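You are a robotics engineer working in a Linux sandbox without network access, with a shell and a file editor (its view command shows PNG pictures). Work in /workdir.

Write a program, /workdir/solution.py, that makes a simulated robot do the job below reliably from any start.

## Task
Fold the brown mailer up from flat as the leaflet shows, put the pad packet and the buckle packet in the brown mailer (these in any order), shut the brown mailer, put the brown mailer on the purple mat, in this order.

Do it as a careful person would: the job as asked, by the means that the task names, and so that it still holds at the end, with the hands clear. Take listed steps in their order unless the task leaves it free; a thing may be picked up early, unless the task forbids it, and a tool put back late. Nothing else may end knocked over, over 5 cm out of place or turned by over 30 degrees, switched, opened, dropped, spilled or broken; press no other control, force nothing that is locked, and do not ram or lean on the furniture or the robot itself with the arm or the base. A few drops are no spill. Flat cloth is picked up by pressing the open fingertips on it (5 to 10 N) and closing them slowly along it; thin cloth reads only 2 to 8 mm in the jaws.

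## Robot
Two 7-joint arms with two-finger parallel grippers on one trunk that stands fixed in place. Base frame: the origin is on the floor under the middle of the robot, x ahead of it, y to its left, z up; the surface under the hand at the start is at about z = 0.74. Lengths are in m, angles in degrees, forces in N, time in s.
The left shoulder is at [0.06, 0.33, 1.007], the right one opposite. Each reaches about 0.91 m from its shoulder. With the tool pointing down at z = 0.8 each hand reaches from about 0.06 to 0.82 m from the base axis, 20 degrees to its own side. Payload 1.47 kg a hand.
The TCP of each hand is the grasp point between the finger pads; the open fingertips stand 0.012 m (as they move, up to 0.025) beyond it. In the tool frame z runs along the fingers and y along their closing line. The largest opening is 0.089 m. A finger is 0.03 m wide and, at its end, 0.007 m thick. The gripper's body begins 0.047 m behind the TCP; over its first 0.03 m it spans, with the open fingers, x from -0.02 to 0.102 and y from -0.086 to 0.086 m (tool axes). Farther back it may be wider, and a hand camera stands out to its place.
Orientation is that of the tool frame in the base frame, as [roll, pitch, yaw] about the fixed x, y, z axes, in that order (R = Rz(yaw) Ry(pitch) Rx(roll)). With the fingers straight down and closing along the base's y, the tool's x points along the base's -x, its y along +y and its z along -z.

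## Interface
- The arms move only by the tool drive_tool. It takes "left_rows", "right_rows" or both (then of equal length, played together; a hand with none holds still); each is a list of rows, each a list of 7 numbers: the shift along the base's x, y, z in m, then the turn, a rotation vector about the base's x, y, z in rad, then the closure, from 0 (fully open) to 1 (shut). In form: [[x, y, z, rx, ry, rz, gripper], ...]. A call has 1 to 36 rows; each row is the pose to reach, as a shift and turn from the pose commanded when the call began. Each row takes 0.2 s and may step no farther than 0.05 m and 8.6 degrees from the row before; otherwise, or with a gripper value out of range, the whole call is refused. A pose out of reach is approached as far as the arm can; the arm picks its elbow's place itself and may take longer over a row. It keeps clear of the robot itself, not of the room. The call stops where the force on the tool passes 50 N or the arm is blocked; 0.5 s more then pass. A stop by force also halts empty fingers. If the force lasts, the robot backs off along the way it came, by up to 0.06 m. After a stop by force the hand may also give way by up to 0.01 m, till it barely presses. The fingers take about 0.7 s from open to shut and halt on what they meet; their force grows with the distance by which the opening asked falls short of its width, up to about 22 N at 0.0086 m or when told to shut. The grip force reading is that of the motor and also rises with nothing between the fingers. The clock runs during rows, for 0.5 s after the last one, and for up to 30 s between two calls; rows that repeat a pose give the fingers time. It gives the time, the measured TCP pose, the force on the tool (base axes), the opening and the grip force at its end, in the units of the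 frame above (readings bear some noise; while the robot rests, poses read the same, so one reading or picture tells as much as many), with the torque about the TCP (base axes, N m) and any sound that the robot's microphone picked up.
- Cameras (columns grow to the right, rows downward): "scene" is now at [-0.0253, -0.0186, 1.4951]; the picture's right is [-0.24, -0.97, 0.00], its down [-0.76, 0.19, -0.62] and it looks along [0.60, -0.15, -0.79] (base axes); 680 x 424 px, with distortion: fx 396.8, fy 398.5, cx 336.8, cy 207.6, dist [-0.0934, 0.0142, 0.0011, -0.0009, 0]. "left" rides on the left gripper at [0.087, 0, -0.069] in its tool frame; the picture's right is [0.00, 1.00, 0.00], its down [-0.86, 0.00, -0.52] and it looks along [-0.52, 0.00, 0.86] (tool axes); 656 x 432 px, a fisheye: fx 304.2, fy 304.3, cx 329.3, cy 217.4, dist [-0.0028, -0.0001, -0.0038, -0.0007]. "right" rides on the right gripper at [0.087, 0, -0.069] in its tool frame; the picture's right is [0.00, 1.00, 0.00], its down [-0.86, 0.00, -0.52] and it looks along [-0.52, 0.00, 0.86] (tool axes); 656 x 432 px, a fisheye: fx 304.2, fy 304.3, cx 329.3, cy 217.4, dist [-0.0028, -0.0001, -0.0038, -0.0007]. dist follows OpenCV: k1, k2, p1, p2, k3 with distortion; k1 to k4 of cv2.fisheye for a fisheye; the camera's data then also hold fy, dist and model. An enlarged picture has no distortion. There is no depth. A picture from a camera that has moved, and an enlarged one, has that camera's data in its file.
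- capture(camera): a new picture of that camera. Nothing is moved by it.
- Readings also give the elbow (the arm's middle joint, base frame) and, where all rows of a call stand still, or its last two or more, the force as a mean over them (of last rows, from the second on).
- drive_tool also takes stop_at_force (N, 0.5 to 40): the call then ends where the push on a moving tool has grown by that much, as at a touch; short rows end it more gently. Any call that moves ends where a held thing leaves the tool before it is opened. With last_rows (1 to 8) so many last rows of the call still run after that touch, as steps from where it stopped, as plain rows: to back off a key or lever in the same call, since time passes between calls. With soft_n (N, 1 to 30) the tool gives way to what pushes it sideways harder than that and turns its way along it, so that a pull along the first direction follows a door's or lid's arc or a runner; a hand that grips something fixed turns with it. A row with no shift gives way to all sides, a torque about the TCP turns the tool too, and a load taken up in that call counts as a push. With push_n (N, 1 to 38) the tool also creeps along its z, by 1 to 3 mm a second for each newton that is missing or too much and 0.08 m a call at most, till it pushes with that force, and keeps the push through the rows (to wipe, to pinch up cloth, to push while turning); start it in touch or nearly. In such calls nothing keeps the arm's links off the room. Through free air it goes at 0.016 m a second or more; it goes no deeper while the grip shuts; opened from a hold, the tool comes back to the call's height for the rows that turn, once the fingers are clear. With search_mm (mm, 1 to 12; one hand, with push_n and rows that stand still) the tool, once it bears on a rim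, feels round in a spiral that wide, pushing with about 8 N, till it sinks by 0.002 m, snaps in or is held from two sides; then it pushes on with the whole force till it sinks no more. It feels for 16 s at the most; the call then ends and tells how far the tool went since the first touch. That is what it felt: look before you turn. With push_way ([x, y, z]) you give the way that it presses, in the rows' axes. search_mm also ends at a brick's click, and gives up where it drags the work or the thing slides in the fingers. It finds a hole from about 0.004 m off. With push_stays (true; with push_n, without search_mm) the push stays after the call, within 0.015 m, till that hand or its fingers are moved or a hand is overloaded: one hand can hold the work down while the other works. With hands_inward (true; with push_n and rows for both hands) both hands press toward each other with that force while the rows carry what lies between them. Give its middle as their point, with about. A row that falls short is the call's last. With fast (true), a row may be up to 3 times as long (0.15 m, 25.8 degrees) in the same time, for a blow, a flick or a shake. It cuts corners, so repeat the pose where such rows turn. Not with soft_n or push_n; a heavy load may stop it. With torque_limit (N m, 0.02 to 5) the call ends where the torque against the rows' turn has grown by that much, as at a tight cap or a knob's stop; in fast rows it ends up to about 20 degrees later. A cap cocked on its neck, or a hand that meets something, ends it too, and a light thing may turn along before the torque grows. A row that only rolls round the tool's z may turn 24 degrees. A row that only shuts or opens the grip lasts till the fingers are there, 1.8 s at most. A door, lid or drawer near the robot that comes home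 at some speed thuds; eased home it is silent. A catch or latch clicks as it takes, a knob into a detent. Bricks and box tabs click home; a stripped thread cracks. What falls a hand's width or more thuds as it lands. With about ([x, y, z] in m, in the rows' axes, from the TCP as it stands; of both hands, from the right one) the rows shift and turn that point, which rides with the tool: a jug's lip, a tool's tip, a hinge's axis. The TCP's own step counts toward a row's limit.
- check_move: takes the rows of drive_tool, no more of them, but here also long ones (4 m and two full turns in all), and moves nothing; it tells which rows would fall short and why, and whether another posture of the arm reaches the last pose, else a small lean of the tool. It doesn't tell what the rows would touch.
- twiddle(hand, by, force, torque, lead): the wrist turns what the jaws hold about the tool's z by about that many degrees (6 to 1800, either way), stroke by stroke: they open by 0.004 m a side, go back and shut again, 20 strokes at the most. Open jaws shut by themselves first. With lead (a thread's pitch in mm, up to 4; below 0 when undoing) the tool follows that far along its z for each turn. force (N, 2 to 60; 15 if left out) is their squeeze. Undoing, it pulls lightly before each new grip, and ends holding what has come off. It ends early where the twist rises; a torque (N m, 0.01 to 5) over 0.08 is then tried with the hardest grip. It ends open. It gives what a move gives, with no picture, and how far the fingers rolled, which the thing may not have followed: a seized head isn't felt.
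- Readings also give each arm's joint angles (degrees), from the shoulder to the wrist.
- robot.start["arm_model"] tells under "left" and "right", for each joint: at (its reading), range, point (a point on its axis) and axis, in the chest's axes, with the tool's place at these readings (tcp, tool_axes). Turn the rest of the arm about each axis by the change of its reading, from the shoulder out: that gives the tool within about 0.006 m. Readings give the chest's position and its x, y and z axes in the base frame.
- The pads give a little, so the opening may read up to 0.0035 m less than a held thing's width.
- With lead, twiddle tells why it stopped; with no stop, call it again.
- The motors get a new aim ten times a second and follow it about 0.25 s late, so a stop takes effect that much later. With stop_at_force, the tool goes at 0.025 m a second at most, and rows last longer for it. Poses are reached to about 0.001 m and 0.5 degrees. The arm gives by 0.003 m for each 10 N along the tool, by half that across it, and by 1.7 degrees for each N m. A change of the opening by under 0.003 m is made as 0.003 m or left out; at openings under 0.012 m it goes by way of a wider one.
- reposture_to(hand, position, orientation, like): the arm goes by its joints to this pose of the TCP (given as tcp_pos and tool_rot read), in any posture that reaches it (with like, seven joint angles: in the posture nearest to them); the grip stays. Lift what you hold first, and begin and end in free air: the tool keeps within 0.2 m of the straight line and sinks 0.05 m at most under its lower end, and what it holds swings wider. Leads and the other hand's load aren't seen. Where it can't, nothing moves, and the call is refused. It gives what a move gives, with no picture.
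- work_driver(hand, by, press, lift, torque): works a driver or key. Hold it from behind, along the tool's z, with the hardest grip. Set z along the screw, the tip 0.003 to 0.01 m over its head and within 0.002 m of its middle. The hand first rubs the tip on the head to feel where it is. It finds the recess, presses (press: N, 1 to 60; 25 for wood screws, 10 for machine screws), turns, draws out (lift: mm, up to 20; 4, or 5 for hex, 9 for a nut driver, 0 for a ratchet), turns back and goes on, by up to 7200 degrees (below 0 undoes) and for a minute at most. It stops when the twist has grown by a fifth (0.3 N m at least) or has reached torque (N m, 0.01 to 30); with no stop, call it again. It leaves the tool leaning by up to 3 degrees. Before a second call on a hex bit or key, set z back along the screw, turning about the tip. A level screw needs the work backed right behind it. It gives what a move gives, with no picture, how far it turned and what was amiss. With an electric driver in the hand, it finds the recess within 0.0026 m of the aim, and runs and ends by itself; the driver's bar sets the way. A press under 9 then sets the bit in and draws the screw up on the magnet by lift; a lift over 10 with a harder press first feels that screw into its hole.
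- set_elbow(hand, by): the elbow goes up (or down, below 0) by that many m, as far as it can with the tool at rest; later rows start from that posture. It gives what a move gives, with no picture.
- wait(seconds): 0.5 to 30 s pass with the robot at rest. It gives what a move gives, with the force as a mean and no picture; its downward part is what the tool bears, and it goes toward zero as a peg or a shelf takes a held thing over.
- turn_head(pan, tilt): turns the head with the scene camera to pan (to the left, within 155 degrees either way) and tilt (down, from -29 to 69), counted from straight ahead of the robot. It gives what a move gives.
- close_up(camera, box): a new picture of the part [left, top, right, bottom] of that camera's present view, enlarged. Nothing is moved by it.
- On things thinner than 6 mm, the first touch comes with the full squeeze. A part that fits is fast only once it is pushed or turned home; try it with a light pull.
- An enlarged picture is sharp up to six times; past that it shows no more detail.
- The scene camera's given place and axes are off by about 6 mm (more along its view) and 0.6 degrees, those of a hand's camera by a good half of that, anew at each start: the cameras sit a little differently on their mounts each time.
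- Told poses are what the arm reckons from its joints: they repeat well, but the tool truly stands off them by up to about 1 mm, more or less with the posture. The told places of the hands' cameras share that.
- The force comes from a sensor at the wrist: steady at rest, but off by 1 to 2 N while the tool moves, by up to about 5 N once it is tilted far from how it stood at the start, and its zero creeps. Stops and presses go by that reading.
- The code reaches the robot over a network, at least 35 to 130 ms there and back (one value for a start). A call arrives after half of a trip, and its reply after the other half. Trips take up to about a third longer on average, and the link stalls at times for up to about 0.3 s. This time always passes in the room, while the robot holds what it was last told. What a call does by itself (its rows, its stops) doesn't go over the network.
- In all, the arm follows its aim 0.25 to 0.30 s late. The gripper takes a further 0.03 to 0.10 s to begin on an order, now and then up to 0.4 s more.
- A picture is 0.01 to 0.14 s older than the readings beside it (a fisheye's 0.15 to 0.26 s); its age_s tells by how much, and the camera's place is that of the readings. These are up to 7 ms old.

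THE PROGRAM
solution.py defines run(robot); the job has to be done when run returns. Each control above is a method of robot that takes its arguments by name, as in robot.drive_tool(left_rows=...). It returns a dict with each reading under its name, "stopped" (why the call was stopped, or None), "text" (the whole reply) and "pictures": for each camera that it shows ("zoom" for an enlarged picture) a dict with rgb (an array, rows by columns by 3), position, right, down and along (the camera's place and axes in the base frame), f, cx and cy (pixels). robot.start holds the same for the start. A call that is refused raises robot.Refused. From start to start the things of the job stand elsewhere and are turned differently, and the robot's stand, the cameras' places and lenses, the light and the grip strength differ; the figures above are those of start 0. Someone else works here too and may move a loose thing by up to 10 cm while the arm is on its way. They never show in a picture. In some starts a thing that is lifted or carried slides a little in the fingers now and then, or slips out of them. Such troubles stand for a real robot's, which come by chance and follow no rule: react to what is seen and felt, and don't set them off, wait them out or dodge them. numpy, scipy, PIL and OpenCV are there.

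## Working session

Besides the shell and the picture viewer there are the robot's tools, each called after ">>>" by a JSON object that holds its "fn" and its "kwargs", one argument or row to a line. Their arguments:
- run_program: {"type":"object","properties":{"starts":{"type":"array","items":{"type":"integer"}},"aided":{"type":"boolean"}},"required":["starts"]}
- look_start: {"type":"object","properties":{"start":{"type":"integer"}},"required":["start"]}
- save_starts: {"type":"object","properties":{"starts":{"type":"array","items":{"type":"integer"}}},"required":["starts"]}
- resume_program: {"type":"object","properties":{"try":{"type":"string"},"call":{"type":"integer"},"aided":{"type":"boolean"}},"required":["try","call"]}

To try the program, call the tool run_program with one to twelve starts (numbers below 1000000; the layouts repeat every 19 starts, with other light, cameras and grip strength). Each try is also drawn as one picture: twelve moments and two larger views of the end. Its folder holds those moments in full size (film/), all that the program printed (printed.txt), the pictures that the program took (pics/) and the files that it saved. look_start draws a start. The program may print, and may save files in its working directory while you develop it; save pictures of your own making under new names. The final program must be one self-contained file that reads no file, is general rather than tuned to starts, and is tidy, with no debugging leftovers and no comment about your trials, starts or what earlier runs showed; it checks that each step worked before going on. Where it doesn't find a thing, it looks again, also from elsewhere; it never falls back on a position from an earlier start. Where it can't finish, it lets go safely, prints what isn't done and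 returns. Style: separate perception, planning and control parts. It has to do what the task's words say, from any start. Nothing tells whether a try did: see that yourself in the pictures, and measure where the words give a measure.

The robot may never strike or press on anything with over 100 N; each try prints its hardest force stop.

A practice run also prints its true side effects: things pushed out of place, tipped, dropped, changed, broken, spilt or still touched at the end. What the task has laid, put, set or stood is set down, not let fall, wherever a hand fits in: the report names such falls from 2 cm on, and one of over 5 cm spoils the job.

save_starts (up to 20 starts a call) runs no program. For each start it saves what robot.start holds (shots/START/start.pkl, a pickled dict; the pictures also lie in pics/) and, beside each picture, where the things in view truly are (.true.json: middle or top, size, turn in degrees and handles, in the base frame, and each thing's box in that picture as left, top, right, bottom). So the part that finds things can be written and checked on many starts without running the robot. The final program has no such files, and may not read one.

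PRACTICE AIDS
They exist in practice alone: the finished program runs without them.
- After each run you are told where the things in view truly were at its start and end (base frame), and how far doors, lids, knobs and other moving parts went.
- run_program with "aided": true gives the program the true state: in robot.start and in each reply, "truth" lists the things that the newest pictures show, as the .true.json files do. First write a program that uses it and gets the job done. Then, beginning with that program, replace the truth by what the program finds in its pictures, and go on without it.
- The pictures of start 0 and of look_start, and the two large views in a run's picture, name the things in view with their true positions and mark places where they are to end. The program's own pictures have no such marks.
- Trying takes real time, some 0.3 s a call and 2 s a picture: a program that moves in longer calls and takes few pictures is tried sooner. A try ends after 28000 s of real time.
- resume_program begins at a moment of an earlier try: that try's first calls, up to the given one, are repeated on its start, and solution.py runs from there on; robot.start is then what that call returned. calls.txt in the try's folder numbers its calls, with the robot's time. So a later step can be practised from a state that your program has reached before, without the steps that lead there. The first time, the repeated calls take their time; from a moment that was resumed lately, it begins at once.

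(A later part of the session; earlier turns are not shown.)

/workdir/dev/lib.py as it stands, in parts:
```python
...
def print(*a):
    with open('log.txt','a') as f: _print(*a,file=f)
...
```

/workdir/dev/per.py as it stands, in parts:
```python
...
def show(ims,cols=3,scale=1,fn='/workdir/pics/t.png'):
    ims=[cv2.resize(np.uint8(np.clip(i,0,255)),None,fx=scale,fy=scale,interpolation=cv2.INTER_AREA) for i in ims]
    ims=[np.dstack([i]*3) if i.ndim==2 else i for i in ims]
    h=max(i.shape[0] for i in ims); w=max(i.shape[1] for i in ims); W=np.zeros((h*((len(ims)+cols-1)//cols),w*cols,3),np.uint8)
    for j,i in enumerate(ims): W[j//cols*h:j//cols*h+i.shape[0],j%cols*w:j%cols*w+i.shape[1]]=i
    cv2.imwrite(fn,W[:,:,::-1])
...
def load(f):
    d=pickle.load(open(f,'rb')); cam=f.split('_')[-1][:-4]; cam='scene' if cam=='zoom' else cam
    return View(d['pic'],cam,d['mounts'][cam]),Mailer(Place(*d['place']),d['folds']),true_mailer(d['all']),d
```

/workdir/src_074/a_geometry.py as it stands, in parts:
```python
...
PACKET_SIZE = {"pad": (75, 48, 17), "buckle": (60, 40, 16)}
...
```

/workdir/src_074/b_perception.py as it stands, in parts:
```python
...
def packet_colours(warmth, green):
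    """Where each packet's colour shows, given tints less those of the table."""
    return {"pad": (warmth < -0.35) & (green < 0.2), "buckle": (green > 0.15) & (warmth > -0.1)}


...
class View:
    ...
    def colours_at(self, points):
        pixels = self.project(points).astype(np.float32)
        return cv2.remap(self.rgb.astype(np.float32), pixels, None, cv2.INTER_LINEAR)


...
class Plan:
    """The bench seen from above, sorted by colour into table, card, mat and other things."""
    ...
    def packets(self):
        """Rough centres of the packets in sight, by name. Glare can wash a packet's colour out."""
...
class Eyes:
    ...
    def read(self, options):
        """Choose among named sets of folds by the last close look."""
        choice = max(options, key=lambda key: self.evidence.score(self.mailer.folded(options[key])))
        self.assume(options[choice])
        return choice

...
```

```bash
cd /workdir && sed -n 1,36p src/b_perception.py; sed -n 142,245p src/b_perception.py; sed -n 325,545p src/b_perception.py
```

```text
# ================================================================================================
# Perception
# ================================================================================================

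CARD_WARMTH = 0.77  # log(red / blue) of the card less that of the table
FAINT_EDGES, CLEAR_EDGES = 0.45, 0.6
MOUNT_SPREAD = {"scene": (6, 6, 10, 0.6, 0.6, 0.6), "left": (4, 4, 5, 0.4, 0.4, 0.4),
                "right": (4, 4, 5, 0.4, 0.4, 0.4)}


def tints(rgb):
    """Warmth and greenness of an image: log ratios that light and shade leave alone."""
    red, green, blue = np.moveaxis(np.log(rgb.astype(np.float32) + 4), -1, 0)
    return red - blue, green - (red + blue) / 2


def packet_colours(warmth, green):
    """Where each packet's colour shows, given tints less those of the table."""
    return {"pad": (warmth < -0.35) & (green < 0.2), "buckle": (green > 0.15) & (warmth > -0.1)}


def sample(image, pixels, outside=0.0):
    return ndimage.map_coordinates(image, [pixels[..., 1], pixels[..., 0]], order=1, cval=outside)


def disc(radius):
    return cv2.getStructuringElement(cv2.MORPH_ELLIPSE, (2 * radius + 1,) * 2)


def blobs(mask):
    """Connected parts of a mask, largest first."""
    labels, count = ndimage.label(mask)
    areas = np.bincount(labels.ravel(), minlength=count + 1)[1:]
    return [labels == index + 1 for index in np.argsort(-areas)[:20]]


class Plan:
    """The bench seen from above, sorted by colour into table, card, mat and other things."""

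    CELL, LOW, HIGH = 2, np.array([-760, 120]), np.array([760, 1100])

    def __init__(self, view):
        self.view = view
        x, y = np.meshgrid(*(np.arange(a, b, self.CELL) for a, b in zip(self.LOW, self.HIGH)))
        self.points = np.stack([x, y, np.zeros_like(x)], -1).astype(float)
        rgb = cv2.GaussianBlur(view.colours_at(self.points), (0, 0), 1)
        self.light = rgb.mean(-1)
        lit = self.light > 20
        warmth, green = tints(rgb)
        middle = (abs(x) < 450) & (abs(y - 580) < 200) & lit
        bluest = middle & (warmth < np.percentile(warmth[middle], 40))
        self.warmth, self.green = (tint - np.median(tint[bluest]) for tint in (warmth, green))
        self.bare = lit & (abs(self.warmth + 0.05) < 0.25) & (abs(self.green) < 0.1)
        parts = blobs(ndimage.binary_opening(self.bare, disc(3)))
        top = np.any([part for part in parts if (part & middle).sum() > 0.05 * middle.sum()], 0)
        self.corners = np.percentile(self.points[top][:, :2], (0.5, 99.5), axis=0)
        self.table = ((self.points[..., :2] > self.corners[0] + 6)
                      & (self.points[..., :2] < self.corners[1] - 6)).all(-1)
        self.card = self.table & (self.warmth > CARD_WARMTH - 0.2) & (abs(self.green) < 0.15)
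        self.pale = self.table & ~self.card & (self.warmth > 0.15) & (abs(self.green) < 0.1)
        purple = self.table & (self.green < -0.18) & (abs(self.warmth - 0.33) < 0.25)
        self.purple = ndimage.binary_opening(ndimage.binary_closing(purple, disc(4)))
        self.leaflet = self._leaflet()
        self.leaflet_points = self.points[self.leaflet]

    def centre_of(self, mask):
        return self.points[mask].mean(0)

    def mat(self):
        """The purple mat's place, or None."""
        for blob in blobs(self.purple)[:2]:
            centre, size, yaw = cv2.minAreaRect(np.float32(self.points[blob][:, :2]))
            if size[0] < size[1]:
                size, yaw = size[::-1], yaw + 90
            if np.abs(np.subtract(size, MAT_SIZE)).max() < 20:
                return Place(*centre, wrap(yaw, 180))
        return None

    def free_depth(self, left, right):
        """How far ahead the table is clear of the leaflet's stand, between two values of x."""
        x, y, _ = self.leaflet_points.T
        return y[(x > left) & (x < right)].min(initial=self.corners[1, 1])

    def _leaflet(self):
        """The large pale thing that stands at the back of the table."""
        back = self.points[..., 1] > self.corners[1, 1] - 40
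        mask = np.zeros_like(back)
        for blob in blobs(ndimage.binary_opening(self.pale, disc(4))):
            if blob.sum() * self.CELL ** 2 > 8000 and (blob & back).any():
                mask |= blob
        return ndimage.binary_fill_holes(mask)

    def packets(self):
        """Rough centres of the packets in sight, by name. Glare can wash a packet's colour out."""
        colours = packet_colours(self.warmth, self.green)
        ground = cv2.medianBlur(np.uint8(np.clip(self.light, 0, 255)), 61)
        bright = ~self.card & (self.light > 1.2 * ground)
        marks = self.table & (colours["pad"] | colours["buckle"] | bright)
        mat = ndimage.binary_fill_holes(self.purple)
        marks &= ~ndimage.binary_dilation(self.leaflet | mat, disc(4))
        patches = [blob for blob in blobs(ndimage.binary_closing(marks, disc(5)))
                   if 700 < blob.sum() * self.CELL ** 2 < 13000 and self._lies_free(blob)]
        seeds = {}
        for name, colour in colours.items():
            counts = [(patch & colour).sum() for patch in patches]
            if max(counts, default=0) > 12:
                index = np.argmax(counts)
                seeds[name] = index, self.centre_of(patches[index] & colour)
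        taken = [index for index, _ in seeds.values()]
        spare = [index for index in range(len(patches)) if index not in taken]
        for name, index in zip([name for name in colours if name not in seeds], spare):
            seeds[name] = index, self.centre_of(patches[index])
        apart = [np.linalg.norm(self.points - seed, axis=-1) for _, seed in seeds.values()]
        return {name: self.centre_of(patches[index] & (distance <= np.min(apart, 0)))
                for (name, (index, _)), distance in zip(seeds.items(), apart)}

    def _lies_free(self, blob):
        """Whether a patch is compact and has bare table round much of it, unlike part of an arm."""
        grown = ndimage.binary_dilation(blob, disc(4))
        rim = ndimage.binary_dilation(grown, disc(2)) & ~grown
        return (self.bare[rim].mean() > 0.4 and self.table[rim].mean() > 0.75
                and ndimage.binary_erosion(ndimage.binary_fill_holes(blob), disc(4)).any())

    def mailer(self, guess, yaws):
        """The mailer, folded as guessed, wherever and however turned its outline fits best."""
        gain = np.float32(self.card) - self.bare
        reach, best = 150, (-np.inf, None)
        for yaw in yaws:
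            trial = Mailer(guess.place._replace(yaw=yaw), guess.folds)
            mask = CARD.silhouette(
                trial, lambda p: (self.view.onto_table(p) - guess.place.origin)[..., :2]
                / self.CELL + reach, (2 * reach + 1,) * 2)
            template = 2 * np.float32(mask) - cv2.dilate(mask, disc(10))
            score = cv2.filter2D(gain, -1, template, borderType=cv2.BORDER_CONSTANT)
            if score.max() > best[0]:
                x, y, _ = self.points.reshape(-1, 3)[score.argmax()]
                best = score.max(), Mailer(Place(x, y, yaw), guess.folds)
        return best[1]


def fit_packet(view, name, near, reach=30):
    """Fit the edges of a packet that lies level near a point. Gives its place and their clarity."""
    length, width, height = PACKET_SIZE[name]
    half = reach + length // 2 + height + 4
    u, v = np.meshgrid(*[np.arange(-half, half + 1.0)] * 2)
    patch = np.stack([u, v, np.full_like(u, height)], -1)

    def best_at(yaw):
        frame = Place(near[0], near[1], yaw)
        eye = frame.inward(view.eye)
        image = cv2.GaussianBlur(np.log(view.colours_at(frame.outward(patch)) + 10), (0, 0), 1)
        lines = []
        for axis, apart, run in ((0, width, length), (1, length, width)):
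            slope = ndimage.uniform_filter1d(np.gradient(image, axis=axis), 5, axis=1 - axis)
            edge = np.tanh(np.linalg.norm(slope, axis=-1) / 0.12)
            line = ndimage.uniform_filter1d(edge, run - 2, axis=1 - axis)
            for way in (1, -1):
                flank = max(0, (way * eye[1 - axis] - apart / 2) * height / eye[2])
                lines += [np.roll(line, -round(way * (apart / 2 + extra) + 0.1), axis)
                          for extra in (0, flank)]
        score = np.prod(lines, 0).clip(0) ** (1 / len(lines)) * (np.hypot(u, v) <= reach)
        x, y, _ = frame.outward(patch.reshape(-1, 3)[score.argmax()])
        return score.max(), Place(x, y, wrap(yaw, 180))

    rough = max(map(best_at, range(0, 180, 5)))[1]
    score, place = max(best_at(rough.yaw + change) for change in range(-3, 4))
    return place, score


class Evidence:
    """Weighs shapes of the mailer against a view, by its silhouette and its dark cut edges."""

    def __init__(self, view, mailer, leaflet=()):
        self.view = view
        inside = self._silhouette(mailer)
        around = (cv2.dilate(inside, disc(45)) > inside) & (view.rgb.max(-1) > 70)
        table = around & (view.warmth <= np.median(view.warmth[around]))
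        warmth, green = (tint - np.median(tint[table]) for tint in (view.warmth, view.green))
        self.colours = {name: ndimage.binary_opening(mask, disc(2))
                        for name, mask in packet_colours(warmth, green).items()}
        self.card, self.blue = warmth > CARD_WARMTH - 0.15, warmth < 0.15
        self.bare = self.blue & ~ndimage.binary_dilation(self.colours["pad"], disc(8))
        self.blue = ndimage.binary_opening(self.blue & (green < 0.2), disc(2))
        light = cv2.GaussianBlur(np.log(view.rgb.astype(np.float32).mean(-1) + 4), (0, 0), 0.7)
        self.paper = (self._hull(leaflet) > 0) & (warmth < CARD_WARMTH - 0.25)
        self.paper &= light > np.median(light[table])
        dark = cv2.morphologyEx(light, cv2.MORPH_BLACKHAT, disc(4))
        self.dashes = cv2.GaussianBlur(np.minimum(dark, 0.5), (0, 0), 1.5)

    def _silhouette(self, mailer):
        return CARD.silhouette(mailer, self.view.project, self.view.warmth.shape)

    def _hull(self, points):
        mask = np.zeros(self.view.warmth.shape, np.uint8)
        if len(points):
            cv2.fillConvexPoly(mask, cv2.convexHull(np.int32(self.view.project(points))), 1)
        return mask

    def misfit(self, mailer):
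        """The share of the silhouette that shows table, or that card spills over."""
        inside = self._silhouette(mailer)
        around = cv2.dilate(inside, disc(15)) > inside
        return (self.bare[inside > 0].sum() + self.card[around].sum()) / max(inside.sum(), 1)

    def overlap(self, mailer):
        """The card in the silhouette less all else in it, in pixels."""
        return (2 * self.card[self._silhouette(mailer) > 0].astype(int) - 1).sum()

    def score(self, mailer):
        inside = self._silhouette(mailer) > 0
        point, along, outward, _ = CARD.edges(mailer)
        facing = CARD.is_cut & ((outward * unit(self.view.eye - point)).sum(1) > 0.3)
        facing[facing] = ~CARD.hidden(mailer, (point + 2 * outward)[facing], self.view.eye)
        dashes = np.mean([sample(self.dashes, self.view.project((point + k * along)[facing]))
                          for k in (-1.7, 0, 1.7)], 0)
        covered = int(self.card[inside].sum()) - int((self.bare | self.paper)[inside].sum())
        return covered / 400 + (dashes - 0.08).sum()

    def holds(self, mailer, name):
        """Whether a packet shows in the tray's opening, and next to none of it on the rim."""
        opening = self._hull(mailer.place.outward([(x, y, 58) for x, y in PANELS["floor"].outline]))
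        inside = (self.blue if name == "pad" else self.colours[name])[opening > 0].sum()
        beside = self.colours[name][cv2.dilate(opening, disc(12)) > opening].sum()
        return inside > max(0.008 * opening.sum(), 10 * beside)


class Eyes:
    """Takes the pictures and keeps track of the mailer and of the cameras' true mounts."""

    HEAD_POSES = ((0, 52), (20, 58), (-20, 58), (0, 44))

    def __init__(self, robot):
        self.robot = robot
        self.mounts = {camera: np.zeros(6) for camera in MOUNT_SPREAD}
        self.mailer = Mailer(USUAL_PLACE, dict.fromkeys(list(PANELS)[1:], 0))
        self.plan = self.evidence = None

    def view(self, camera):
        picture = self.robot.capture(camera=camera)["pictures"][camera]
        return View(picture, camera, self.mounts[camera])

    def zoom(self, points, margin=45):
        """An enlarged scene view of the points."""
        scene = self.plan.view
        pixels = scene.project(np.concatenate([points + margin * way for way in (X, -X, Y, -Y)]))
        size = np.array(scene.rgb.shape[1::-1])
        half = size / 2 * min(1, (np.ptp(pixels, axis=0) / size).max())
        middle = np.clip((pixels.min(0) + pixels.max(0)) / 2, half, size - half)
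        box = np.r_[middle - half, middle + half].round().astype(int).tolist()
        picture = self.robot.close_up(camera="scene", box=box)["pictures"]["zoom"]
        return View(picture, "scene", self.mounts["scene"])

    def survey(self):
        self.plan = Plan(self.view("scene"))
        return self.plan

    def search(self, finder):
        """Apply a finder to the bench's plan, turning the head until it gives something."""
        found = finder(self.survey())
        if found is None:
            for pan, tilt in self.HEAD_POSES[1:]:
                self.robot.turn_head(pan=pan, tilt=tilt)
                found = finder(self.survey())
                if found is not None:
                    break
            self.face_bench()
            self.survey()
        return found

    def face_bench(self):
        pan, tilt = self.HEAD_POSES[0]
        self.robot.turn_head(pan=pan, tilt=tilt)

    def _slack(self):
        return {name: 1 if abs(angle) < 5 else 15 if "ear" in name else 4
                for name, angle in self.mailer.folds.items() if name != "floor"}

    def find_mailer(self, plan):
        """Look for the mailer all over the bench. Gives its place, or None.

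        Once its lid is down it looks the same from behind, so it is then taken not to have turned.
        """
        most = 78 if self.mailer.folds.get("lid", 0) > 20 else 180
        rough = plan.mailer(self.mailer, wrap(self.mailer.place.yaw + np.arange(-most, most, 6)))
        rough = plan.mailer(rough, rough.place.yaw + np.arange(-8, 9, 2))
        fitted, _ = fit_mailer([plan.view], rough, self._slack(), reaches=(5, 3))
        if Evidence(plan.view, fitted).misfit(fitted) > 0.3:
            return None
        self.mailer = Mailer(fitted.place, self.mailer.folds)
        return fitted.place

    def find_packet(self, plan, name):
        """A packet's place, or None."""
        near = plan.packets().get(name)
        if near is None:
            return None
        place, clarity = fit_packet(self.zoom(near[None], margin=90), name, near)
        return place if clarity > FAINT_EDGES else None

    def inspect(self):
        """Take a close look at where the mailer is thought to be."""
        corners = [(x, y, 0) for x in (-170, 170) for y in (-80, 150)]
        points = np.r_[CARD.edges(self.mailer)[0], self.mailer.place.outward(corners)]
        self.evidence = Evidence(self.zoom(points), self.mailer, self.plan.leaflet_points)

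    def track(self):
        """Refine the mailer's place from the last close look. Tells whether it was there."""
        fitted, seen = fit_mailer([self.evidence.view], self.mailer, self._slack())
        if seen < 0.2 or self.evidence.misfit(fitted) > 0.12:
            return False
        self.mailer = Mailer(fitted.place, self.mailer.folds)
        return True

    def assume(self, folds):
        self.mailer = self.mailer.folded(folds)

    def read(self, options):
        """Choose among named sets of folds by the last close look."""
        choice = max(options, key=lambda key: self.evidence.score(self.mailer.folded(options[key])))
        self.assume(options[choice])
        return choice

    def read_fold(self, name, low, high, step):
        return self.read({angle: {name: angle} for angle in range(low, high + 1, step)})

    def read_lid(self, camera, at_most):
        """The lid's angle, from the mailer's outline in a side view."""
        look = Evidence(self.view(camera), self.mailer)
        options = [{"lid": lid, "tuck": tuck} for tuck, lowest in ((88, at_most), (50, 81))
                   for lid in range(lowest, 20, -3)]
        self.assume(max(options, key=lambda folds: look.overlap(self.mailer.folded(folds))))
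        return self.mailer.folds["lid"]

    def calibrate(self, hand_views):
        """Find how the cameras truly sit, from their views of the flat blank."""
        self.inspect()
        mounts = dict(self.mounts)
        fitted, seen = fit_mailer([self.evidence.view, *hand_views], self.mailer, {}, mounts,
                                  reaches=(30, 16, 8, 4, 3))
        if seen > 0.4:
            self.mailer, self.mounts = fitted, mounts
        return seen > 0.4
```

```bash
cd /workdir && cat > /tmp/a.py <<'EOF'
exec(open('/workdir/dev/per.py').read())
ims=[]
for n in ('301_zoom','309_zoom','310_scene','314_left','319_zoom','344_zoom'):
    v,M,T,d=load(f'/workdir/runs/075_start121/{n}.pkl'); ims.append(v.rgb)
show(ims,3,0.8)
EOF
python3 /tmp/a.py
```

```text
(no output)
```

View /workdir/pics/t.png

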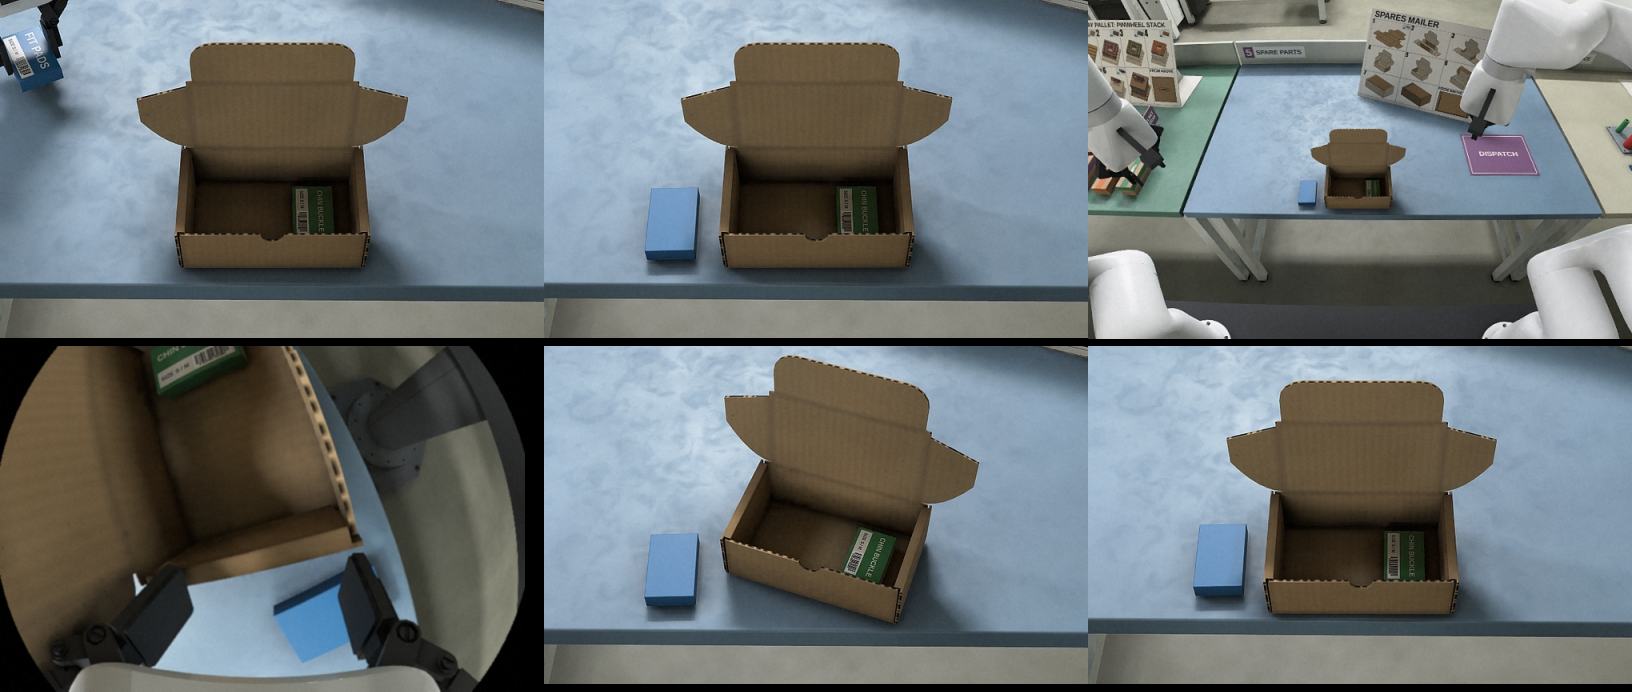

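```bash
cd /workdir && cat > /tmp/a.py <<'EOF'
exec(open('/workdir/dev/per.py').read())
ims=[]
for n in ('310_scene','320_scene','345_scene'):
    v,M,T,d=load(f'/workdir/runs/075_start121/{n}.pkl'); P=Plan(v)
    self=P
    colours = packet_colours(self.warmth, self.green)
    ground = cv2.medianBlur(np.uint8(np.clip(self.light, 0, 255)), 61)
    bright = ~self.card & (self.light > 1.2 * ground)
    rgb=v.colours_at(P.points)
    o=rgb.copy(); o[bright&P.table]=(255,255,0); o[colours['pad']]=(255,0,0); o[colours['buckle']&P.table]=(0,255,0)
    ims+= [rgb[::-1][150:420,150:560],o[::-1][150:420,150:560]]
    print(P.packets())
show(ims,2,1.3)
EOF
python3 /tmp/a.py; grep -n "def choose_grasp" -B45 -A75 src/c_planning.py
```

```text
{'pad': array([-111.1,  491.3,    0. ]), 'buckle': array([464.5, 729.7,   0. ])}
{'pad': array([-105.7,  436.9,    0. ]), 'buckle': array([ 70.1, 765.9,   0. ])}
{'pad': array([-110.5,  490.5,    0. ]), 'buckle': array([104. , 512.2,   0. ])}
408-CREST_PRESS = Pose((81, -20, 60), aim(-90))
409-
410-# --- Handling the packets -----------------------------------------------------------------------
411-
412-GRASP_LEAN, CARRYING_HEIGHT = 13, 24
413-SWING_X = -290  # so far from the tray the hand's camera can swing round
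414-LANE_Y = -25  # so far forward the hand passes clear of the upright lid
415-PACKET_BERTH = {"pad": (-26, 4, 7), "buckle": (39, 4, -13)}  # x, y, tilt from the side wall
416-
417-
418-class Grasp(namedtuple("Grasp", "camera lean width")):
419-    """A way to hold a packet: the camera's azimuth, the lean toward it, the width in the jaws."""
420-
421-    @property
422-    def opening(self):
423-        return min(self.width + 26, FULL_GAP)
424-
425-    def pose(self, x, y):
426-        axes = aim(self.camera, self.camera, self.lean)
427-        return Pose((x, y, finger_reach(axes, -Z) + 2.5), axes)
428-
429-    def enters(self, name):
430-        """Whether a packet held like this can go into the tray."""
431-        return self.lean == GRASP_LEAN and self.width == PACKET_SIZE[name][1]
432-
433-    def spare_reach(self, x, y):
434-        """What the left arm's length and wrist have to spare in this grasp at a spot."""
435-        tip, axes, _ = self.pose(x, y)
436-        back = SHOULDER[LEFT] - tip + 300 * Z
437-        wrist = tip - 272 * axes[:, 2] + 76 * unit(back - axes[:, 2] * (back @ axes[:, 2]))
438-        return min(615 - np.linalg.norm(wrist - SHOULDER[LEFT]),
439-                   3 * (145 - abs(wrap(self.camera - bearing(LEFT, tip)))))
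440-
441-    def spare_room(self, x, y, tall, low):
442-        """How well camera, knuckles and wrist clear the tall points, and the fingers the low."""
443-        tip, axes, _ = self.pose(x, y)
444-        hand = [(95, 0, -108), (0, 70, -75), (0, -70, -75), (-45, 0, -125)]
445-        fingers = [(a, b * (self.opening / 2 + 4), 0) for a in (-10, 0, 10) for b in (-1, 1)]
446-        return min(cdist(tip + parts @ axes.T, points).min() / needed - 1
447-                   for needed, parts, points in ((45, hand, tall), (11, fingers, low))) * 45
448-
449-    def margin(self, x, y, obstacles):
450-        return min(self.spare_reach(x, y), self.spare_room(x, y, *obstacles))
451-
452-
453:def choose_grasp(name, place, obstacles, enough=0):
454-    """The grasp with which a packet can go into the tray, or else one that gets at it."""
455-    length, width, _ = PACKET_SIZE[name]
456-    options = [Grasp(place.yaw + swing, lean, size)
457-               for size, swings in ((width, (0, 180)), (length, (90, 270)))
458-               for lean in (GRASP_LEAN, -10, -25, -38)
459-               for swing in sorted(swings, key=lambda s: abs(wrap(place.yaw + s - 40)))]
460-    return max(options, key=lambda grasp: min(grasp.margin(place.x, place.y, obstacles), enough))
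461-
462-
463-def footprint(name, place):
464-    """Points all over a packet's base."""
465-    length, width, _ = PACKET_SIZE[name]
466-    shares = np.linspace(-0.5, 0.5, 9)
467-    return place.outward([(a * length, b * width, 0) for a in shares for b in shares])
468-
469-
470-def free_spots(packet, others, route, table_corners):
471-    """Spots in easy reach of the left hand that are clear of blank and packets, nearest first."""
472-    low, high = table_corners + [[55], [-55]]
473-    x, y = np.mgrid[low[0]:high[0]:15, low[1]:high[1]:15]
474-    spots = np.stack([x.ravel(), y.ravel(), np.zeros(x.size)], 1)
475-    lack = np.maximum(55 - clearance(spots, route), 0)
476-    lack += np.maximum(abs(reach_to(LEFT, spots) - 500) - 110, 0)
477-    for other in others:
478-        lack += np.maximum(120 - np.linalg.norm(spots - other, axis=1), 0)
479-    spots = spots[lack < lack.min() + 2]
480-    return spots[np.argsort(np.linalg.norm(spots - packet, axis=1)), :2]
481-
482-
483-def parking_spot(name, grasp, spots, obstacles):
484-    """The first spot from which a packet held in a grasp can later go straight into the tray."""
485-    yaw = grasp.camera + 90 * (grasp.width != PACKET_SIZE[name][1])
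486-    possible = [spot for spot in spots if grasp.margin(*spot, obstacles) > 0] or spots
487-    return next((spot for spot in possible
488-                 if choose_grasp(name, Place(*spot, yaw), obstacles, enough=18).enters(name)),
489-                possible[0])
490-
491-
492-def into_tray(name, start, grasp):
493-    """Path, in the mailer's frame, that takes a held packet from `start` to over its berth."""
494-    (x, y, tilt), lean = PACKET_BERTH[name], grasp.lean
495-    gate = np.array([SWING_X, LANE_Y, start.tip[2]])
496-    path = [start.but(x=min(start.tip[0], SWING_X))]
497-    cameras = np.linspace(wrap(azimuth(start.axes[:, 0]) - 90) + 90, -45, 6)
498-    path += [Pose(tip, aim(camera, camera, lean))
499-             for tip, camera in zip(np.linspace(path[0].tip, gate, 6), cameras)]
500-    path.append(Pose(gate + 100 * X, aim(-70, -70, lean)))
501-    axes = turn(Y, tilt) @ aim(-90, -90, lean)
502-    berth = Pose((x, y, 2 * HALF_CARD + finger_reach(axes, -Z, grasp.width + 8) + 1.5), axes)
503-    over = [berth.but(-140, -12, 86), berth.but(-85, -4, 86), berth.but(y=-4, z=86),
504-            berth.but(y=0, z=74)]
505-    return path + over, berth
506-
507-
508-# --- Shutting and carrying ----------------------------------------------------------------------
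509-
510-LID = Flap(np.array([-40, 51.5, 58.3]), Z, -Y)
511-LID_LENGTH = 99.8
512-SHUTTING_Y = 452  # so near the robot the left hand can lean over the upright lid
513-CREST_HOLD = pad_at((86.5, 0, 60), aim(-90, 0, 35), 20, X)
514-SIDE_LOOK = Pose((160, 30, 35), aim(-90, 0, 35))
515-
516-
517-def tuck_crease(start):
518-    """Paths that pinch the tuck flap from the right, overbend it and leave it."""
519-    def holding(angle, gap=2):
520-        fold = turn(X, angle)
521-        return Pose((0, 51.5, 158.1) + fold @ (55, 0, 27),
522-                    fold @ aim(0, 0, np.interp(angle, (0, 110), (60, 84))), gap)
523-
524-    come = [holding(0, 70).moved(90, 0, 50), holding(start, 70).backed(100)]
525-    come += [holding(start, gap) for gap in (70, 12, 2, 2, 2)]
526-    bend = [holding(a) for a in np.linspace(start + 8, 128, 16)]
527-    leave = [holding(a) for a in (115, 100, 85, 75)] + [holding(75, 24)] * 2
528-    return come, bend, leave + [leave[-1].moved(x=120)]
```

View /workdir/pics/t.png

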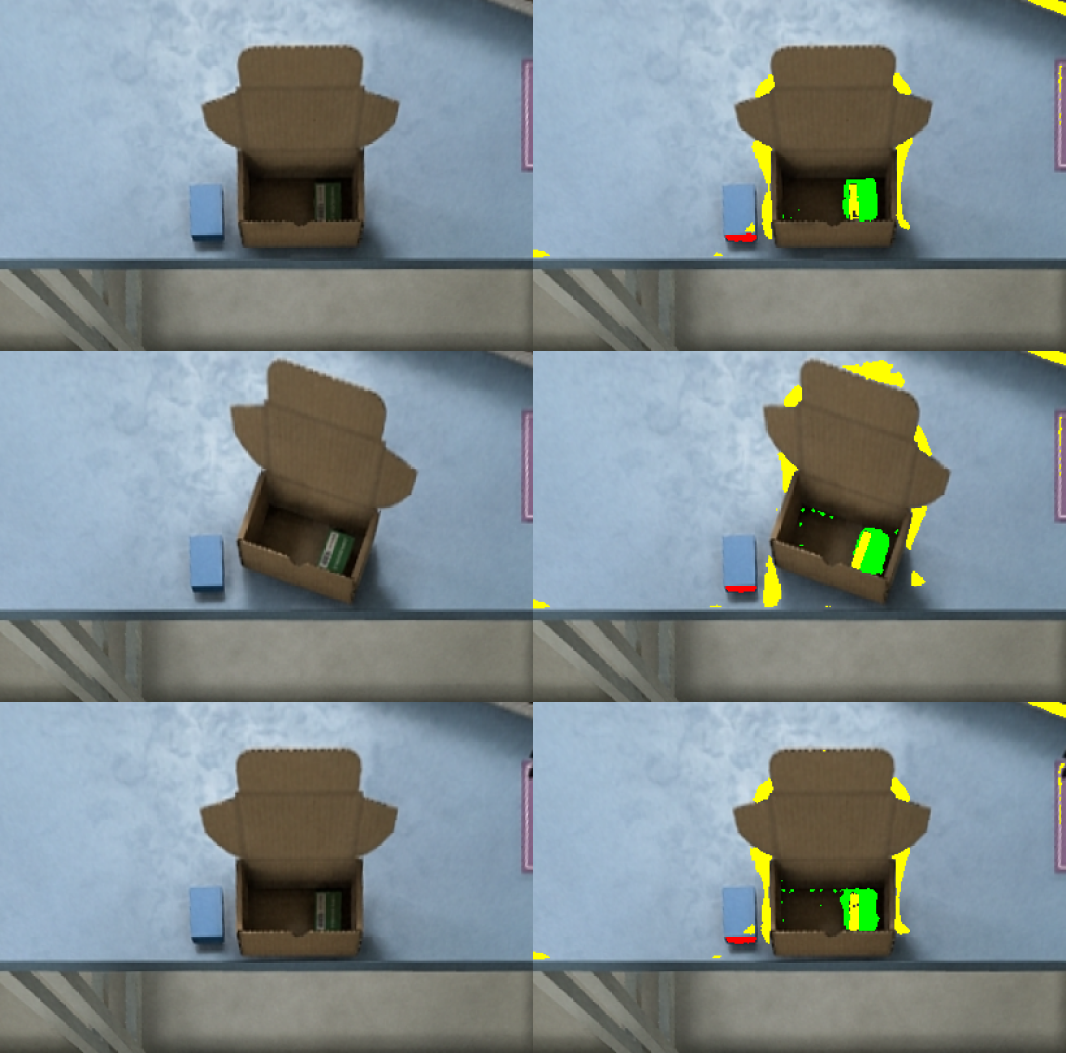

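```bash
cd /workdir && cat > /tmp/a.py <<'EOF'
exec(open('/workdir/dev/per.py').read())
v,M,T,d=load(f'/workdir/runs/075_start121/310_scene.pkl'); P=Plan(v)
def at(x,y): 
    i,j=int((y-120)/2),int((x+760)/2); s=np.s_[i-3:i+4,j-3:j+4]; return np.round([P.warmth[s].mean(),P.green[s].mean(),P.light[s].mean()],2).tolist()
for p in [(-142,460),(-142,440),(-142,480),(-190,460),(-190,420),(-142,520),(-142,398),(-108,440),(-100,700),(400,420),(120,420)]: print(p,at(*p))
print(PACKET_SIZE); print(d['all'].keys() if isinstance(d['all'],dict) else d['all'])
EOF
python3 /tmp/a.py; ls -d runs/*/ | sed 's/_start.*//' | sort | uniq -c | tail -22 | tr '\n' ' '; ls runs/*/*_scene.pkl | wc -l; ls dev; df -h /workdir | tail -1; grep -l "slipped from" runs/*/log.txt
```

```text
(-142, 460) [-0.2800000011920929, 0.009999999776482582, 151.0500030517578]
(-142, 440) [-0.44999998807907104, 0.05999999865889549, 108.93000030517578]
(-142, 480) [-0.25999999046325684, 0.009999999776482582, 154.25999450683594]
(-190, 460) [0.03999999910593033, -0.009999999776482582, 171.75999450683594]
(-190, 420) [0.019999999552965164, -0.009999999776482582, 164.69000244140625]
(-142, 520) [-0.0, -0.009999999776482582, 169.6300048828125]
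(-142, 398) [-0.019999999552965164, 0.019999999552965164, 99.47000122070312]
(-108, 440) [0.03999999910593033, -0.009999999776482582, 98.4800033569336]
(-100, 700) [0.1599999964237213, -0.0, 179.55999755859375]
(400, 420) [-0.03999999910593033, 0.009999999776482582, 145.86000061035156]
(120, 420) [-0.0, 0.019999999552965164, 73.7699966430664]
{'pad': (75, 48, 17), 'buckle': (60, 40, 16)}
dict_keys(['brown mailer', 'pad packet', 'brown mailer inside', 'buckle packet', 'purple mat', 'lamp box', 'brown mailer right front ear', 'pad box', 'brown mailer right wall top', 'brown mailer right outer wall', 'brown mailer right inner wall', 'brown mailer front wall', 'header sign', 'brown mailer right back ear', 'brown mailer left front ear', 'brown mailer back wall', 'brown mailer left outer wall', 'brown mailer right lid wing', 'brown mailer left inner wall', 'brown mailer left wall top', 'brown mailer left back ear', 'brown mailer left lid wing', 'brown mailer lid', 'brown mailer tuck flap'])
      1 runs/054       4 runs/055       1 runs/056       1 runs/057       1 runs/058       1 runs/059       8 runs/060       1 runs/061       1 runs/062       1 runs/063       1 runs/064       8 runs/065       1 runs/066       8 runs/067       8 runs/068       8 runs/069      12 runs/070      12 runs/071       7 runs/072      12 runs/073      12 runs/074      12 runs/075 1439
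bp.sh
bp2.sh
col.py
col2.py
e1.py
e2.py
e3.py
e4.py
e5.py
e6.py
e7.py
fk.py
hook_peel.py
kin.py
kin2.py
lib.py
mk
model.py
over.py
per.py
pk3.py
r.py
rp.py
st.py
wrap.py
/dev/vda        252G   12G   70G  15% /
runs/068_start49/log.txt
runs/069_start62/log.txt
runs/070_start64/log.txt
runs/070_start74/log.txt
runs/071_start82/log.txt
runs/071_start85/log.txt
runs/073_start100/log.txt
runs/073_start94/log.txt
runs/074_start106/log.txt
runs/074_start93/log.txt
runs/075_start121/log.txt
```

```bash
cd /workdir && cat dev/wrap.py | cut -c1-260
```

```text
# ---------------- dev wrapper ----------------
import pickle as _pk, time as _t, traceback as _tb, sys as _sys
CFG=dict(stop=None,verbose=1,resume=None,tries=4,truth=False,hook=None)
def log(*a):
    with open('log.txt','a') as f: print(*a,file=f)
TN={'front wall':'front','back wall':'back','lid':'lid','tuck flap':'tuck'}
for _w in ('left','right'):
    TN.update({f'{_w} outer wall':f'{_w} wall',f'{_w} wall top':f'{_w} crest',f'{_w} inner wall':f'{_w} liner',f'{_w} lid wing':f'{_w} wing',f'{_w} front ear':f'{_w} front ear',f'{_w} back ear':f'{_w} back ear'})
def short(n): return ''.join(w[0] for w in n.split()).upper()+('g' if 'wing' in n else '') if ' ' in n else n[:4]
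def v3(v): return ','.join('%.1f'%a for a in v)
def tplace(t):
    p=to_bench(t.get('centre',t.get('top'))); return Place(p[0],p[1],wrap(t['yaw']+90))
def true_mailer(T):
    if 'brown mailer' not in T: return None
    c=tplace(T['brown mailer']); folds={v:T['brown mailer '+k]['now'] for k,v in TN.items() if 'brown mailer '+k in T}
    ax=[T['brown mailer '+k]['axis'] for k in ('front wall','back wall','left outer wall','right outer wall','lid','tuck flap') if 'brown mailer '+k in T]
    yaw=c.yaw+np.mean([0]+[wrap(azimuth(a)-c.yaw,90) for a in ax])
    piv={'front wall':(0,-51.5,0),'back wall':(0,51.5,0),'left outer wall':(-88.2,0,0),'right outer wall':(88.2,0,0)}
    o=np.mean([c.origin]+[to_bench(T['brown mailer '+k]['pivot'])-turn(Z,yaw)@v for k,v in piv.items() if 'brown mailer '+k in T],0)
    return Mailer(Place(o[0],o[1],yaw),folds)
class Spy:
    def __init__(s,r): s.r=r; s.n=0; s.start=r.start; s.Refused=r.Refused; s.T={t['name']:t for t in r.start.get('truth') or []}; s.all=dict(s.T); s.seen={}; s.time=0; s.job=None
    def __getattr__(s,name):
        def f(**k):
            r=getattr(s.r,name)(**k); s.n+=1; s.time=r.get('time',s.time)
            if r.get('truth'): s.T={t['name']:t for t in r['truth']}; s.all.update(s.T)
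            ex=[l[:170] for l in r['text'].split('\n') if not l.startswith(('left_','right_','chest','head','truth','time','right j','left j','stops so'))]
            if name in('drive_tool','reposture_to','wait'):
                o=''; m=true_mailer(s.T)
                if m:
                    ch={n:a for n,a in m.folds.items() if abs(a-s.seen.get(n,0))>1.5}; s.seen.update(ch)
                    o=' '.join('%s=%.0f'%(short(n),a) for n,a in ch.items())
                    if not m.place.near(s.seen.get('P',BENCH),1.5,.7): s.seen['P']=m.place; o+=' box '+v3(m.place)
                    if s.T['brown mailer']['tilt']>1: o+=' tilt %d'%s.T['brown mailer']['tilt']
                for n in ('pad packet','buckle packet','purple mat'):
                    if n in s.T and not tplace(s.T[n]).near(s.seen.get(n,BENCH),2,3): s.seen[n]=tplace(s.T[n]); o+=' %s %s z%.0f t%s'%(n[:3],v3(s.seen[n]),to_bench(s.T[n].get('centre',s.T[n].get('top')))[2],s.T[n].get('tilt'))
                hs=[h for h in HAND.values() if h+'_rows' in k or k.get('hand')==h]
                fr=_sys._getframe(1); names=[]
                while fr:
                    if fr.f_code.co_name not in('move','follow','<lambda>','run','attempt','f','<module>','both'): names.append(fr.f_code.co_name)
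                    if fr.f_code.co_name=='attempt': break
                    fr=fr.f_back
                with open('moves.txt','a') as fo: print('#%d'%s.n,'<'.join(names[:2]),' '.join('%s %s g%.1f F%s J%s'%(h[0],v3(s.job.arms.frame.inward(to_bench(r[h+'_tcp_pos'])+fingertip_length(r[h+'_finger_gap']*1000)*(BENCH_AXES.T@Rotation.from_euler('xyz',r[
                if ex and not (names[0]=='lift' and 'left the tool' in ex[0]): log('  #%d'%s.n,names[:2],ex)
            return r
        return f
def run(robot):
    spy=Spy(robot); job=Job(spy); spy.job=job; E=job.eyes; t0=_t.time()
    def dump(tag,**k): _pk.dump(dict(place=tuple(E.mailer.place),folds=E.mailer.folds,mounts=E.mounts,T=spy.T,all=spy.all,step=job.steps[0][0],**k),open('%03d_%s.pkl'%(spy.n,tag),'wb'))
    def after(name,fn):
        old=getattr(E,name)
        def f(*a,**k): r=old(*a,**k); fn(r,*a); return r
        setattr(E,name,f)
    def err(tag):
        m=true_mailer(spy.T); p=E.mailer.place
        log('  #%d %s'%(spy.n,tag),'err '+v3((p.x-m.place.x,p.y-m.place.y,wrap(p.yaw-m.place.yaw))) if m else v3(p))
    after('view',lambda v,*a:dump(v.camera,pic=v.picture)); after('zoom',lambda v,*a:dump('zoom',pic=v.picture))
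    after('find_mailer',lambda r,*a:err('find %s'%(r and v3(r)))); after('calibrate',lambda r,*a:err('calib %s'%r))
    after('read_lid',lambda r,*a:log('  #%d lid'%spy.n,r,true_mailer(spy.all) and true_mailer(spy.all).folds['lid']))
    oldtrack=E.track
    def track(*a):
        r=oldtrack(*a); err(('track' if r else 'TRACK FAIL')+' %.3f'%E.evidence.misfit(E.mailer)); return r
    E.track=track
    oldread=E.read
    def read(options,*a):
        c=oldread(options,*a); m=true_mailer(spy.all)
        log('  #%d read'%spy.n,c,{short(n):round(m.folds.get(n,999)) for n in options[c] if n!='floor'} if m else list(options[c])[0])
        if CFG['truth']:
            c=min(options,key=lambda k:sum(abs(a-m.folds.get(n,a))*(.1 if 'ear' in n else 1) for n,a in options[k].items())+1e-3*(k!=c)); E.assume(options[c])
        return c
    E.read=read
    oldfm=fit_mailer
    def fitm(v,*a,**k):
        r=oldfm(v,*a,**k)
        if len(v)>1: log('  #%d seen %.2f'%(spy.n,r[1]))
        return r
    globals()['fit_mailer']=fitm
    oldfit=fit_packet
    def fitp(view,name,*a,**k):
        p,c=oldfit(view,name,*a,**k); t=spy.T.get(name+' packet'); t=t and tplace(t)
        log('  #%d packet %s %s %.2f'%(spy.n,name,view.camera,c),'err '+v3((p.x-t.x,p.y-t.y,wrap(p.yaw-t.yaw,180))) if t else v3(p)); return p,c
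    globals()['fit_packet']=fitp
    oldinit=Hitch.__init__
    def hinit(s,*a): oldinit(s,*a); log('  #%d HITCH'%spy.n,*a)
    Hitch.__init__=hinit
    try:
        if CFG['resume']:
            R=CFG['resume']; E.mailer=Mailer(Place(*R['place']),R['folds']); E.mounts={k:np.array(v) for k,v in R['mounts'].items()}; job.route=E.mailer.place.outward(BLANK_CENTRE)[None]
            job.arms.frame=E.mailer.place; job.arms.aims={s:Pose(a,np.array(b),g) for s,(a,b,g) in R['aims'].items()}
            job.holds={k:globals()[v] for k,v in R.get('holds',[R['holder']] if R.get('holder') else [])}; job.steps=job.steps[[w for w,_ in job.steps].index(R['what']):]; E.survey(); job.shapes=R.get('shapes',job.shapes); job.tray_place=Place(*R.get('tray',(0
        if CFG['hook']: CFG['hook'](job,spy)
        while job.steps:
            what,step=job.steps[0]
            with open('states.txt','a') as f: print(repr(dict(n=spy.n,what=what,shapes=job.shapes,work=[float(v) for v in job.work_place or (0,456,0)],tray=[float(v) for v in job.tray_place or (0,456,0)],place=[float(v) for v in E.mailer.place],folds={k:float(
            if what==CFG['stop']: break
            log('#%d t=%.0f real=%.0f %s'%(spy.n,spy.time,_t.time()-t0,what))
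            job.attempt(step,CFG['tries']); job.steps.pop(0)
        log('#%d t=%.0f real=%.0f END'%(spy.n,spy.time,_t.time()-t0))
    except GiveUp as e: log('GIVEUP',e)
    except Exception: log(' | '.join(l.strip()[-110:] for l in _tb.format_exc().split('\n')[3:] if l.strip().startswith('File') or not l.startswith(' ')))
```

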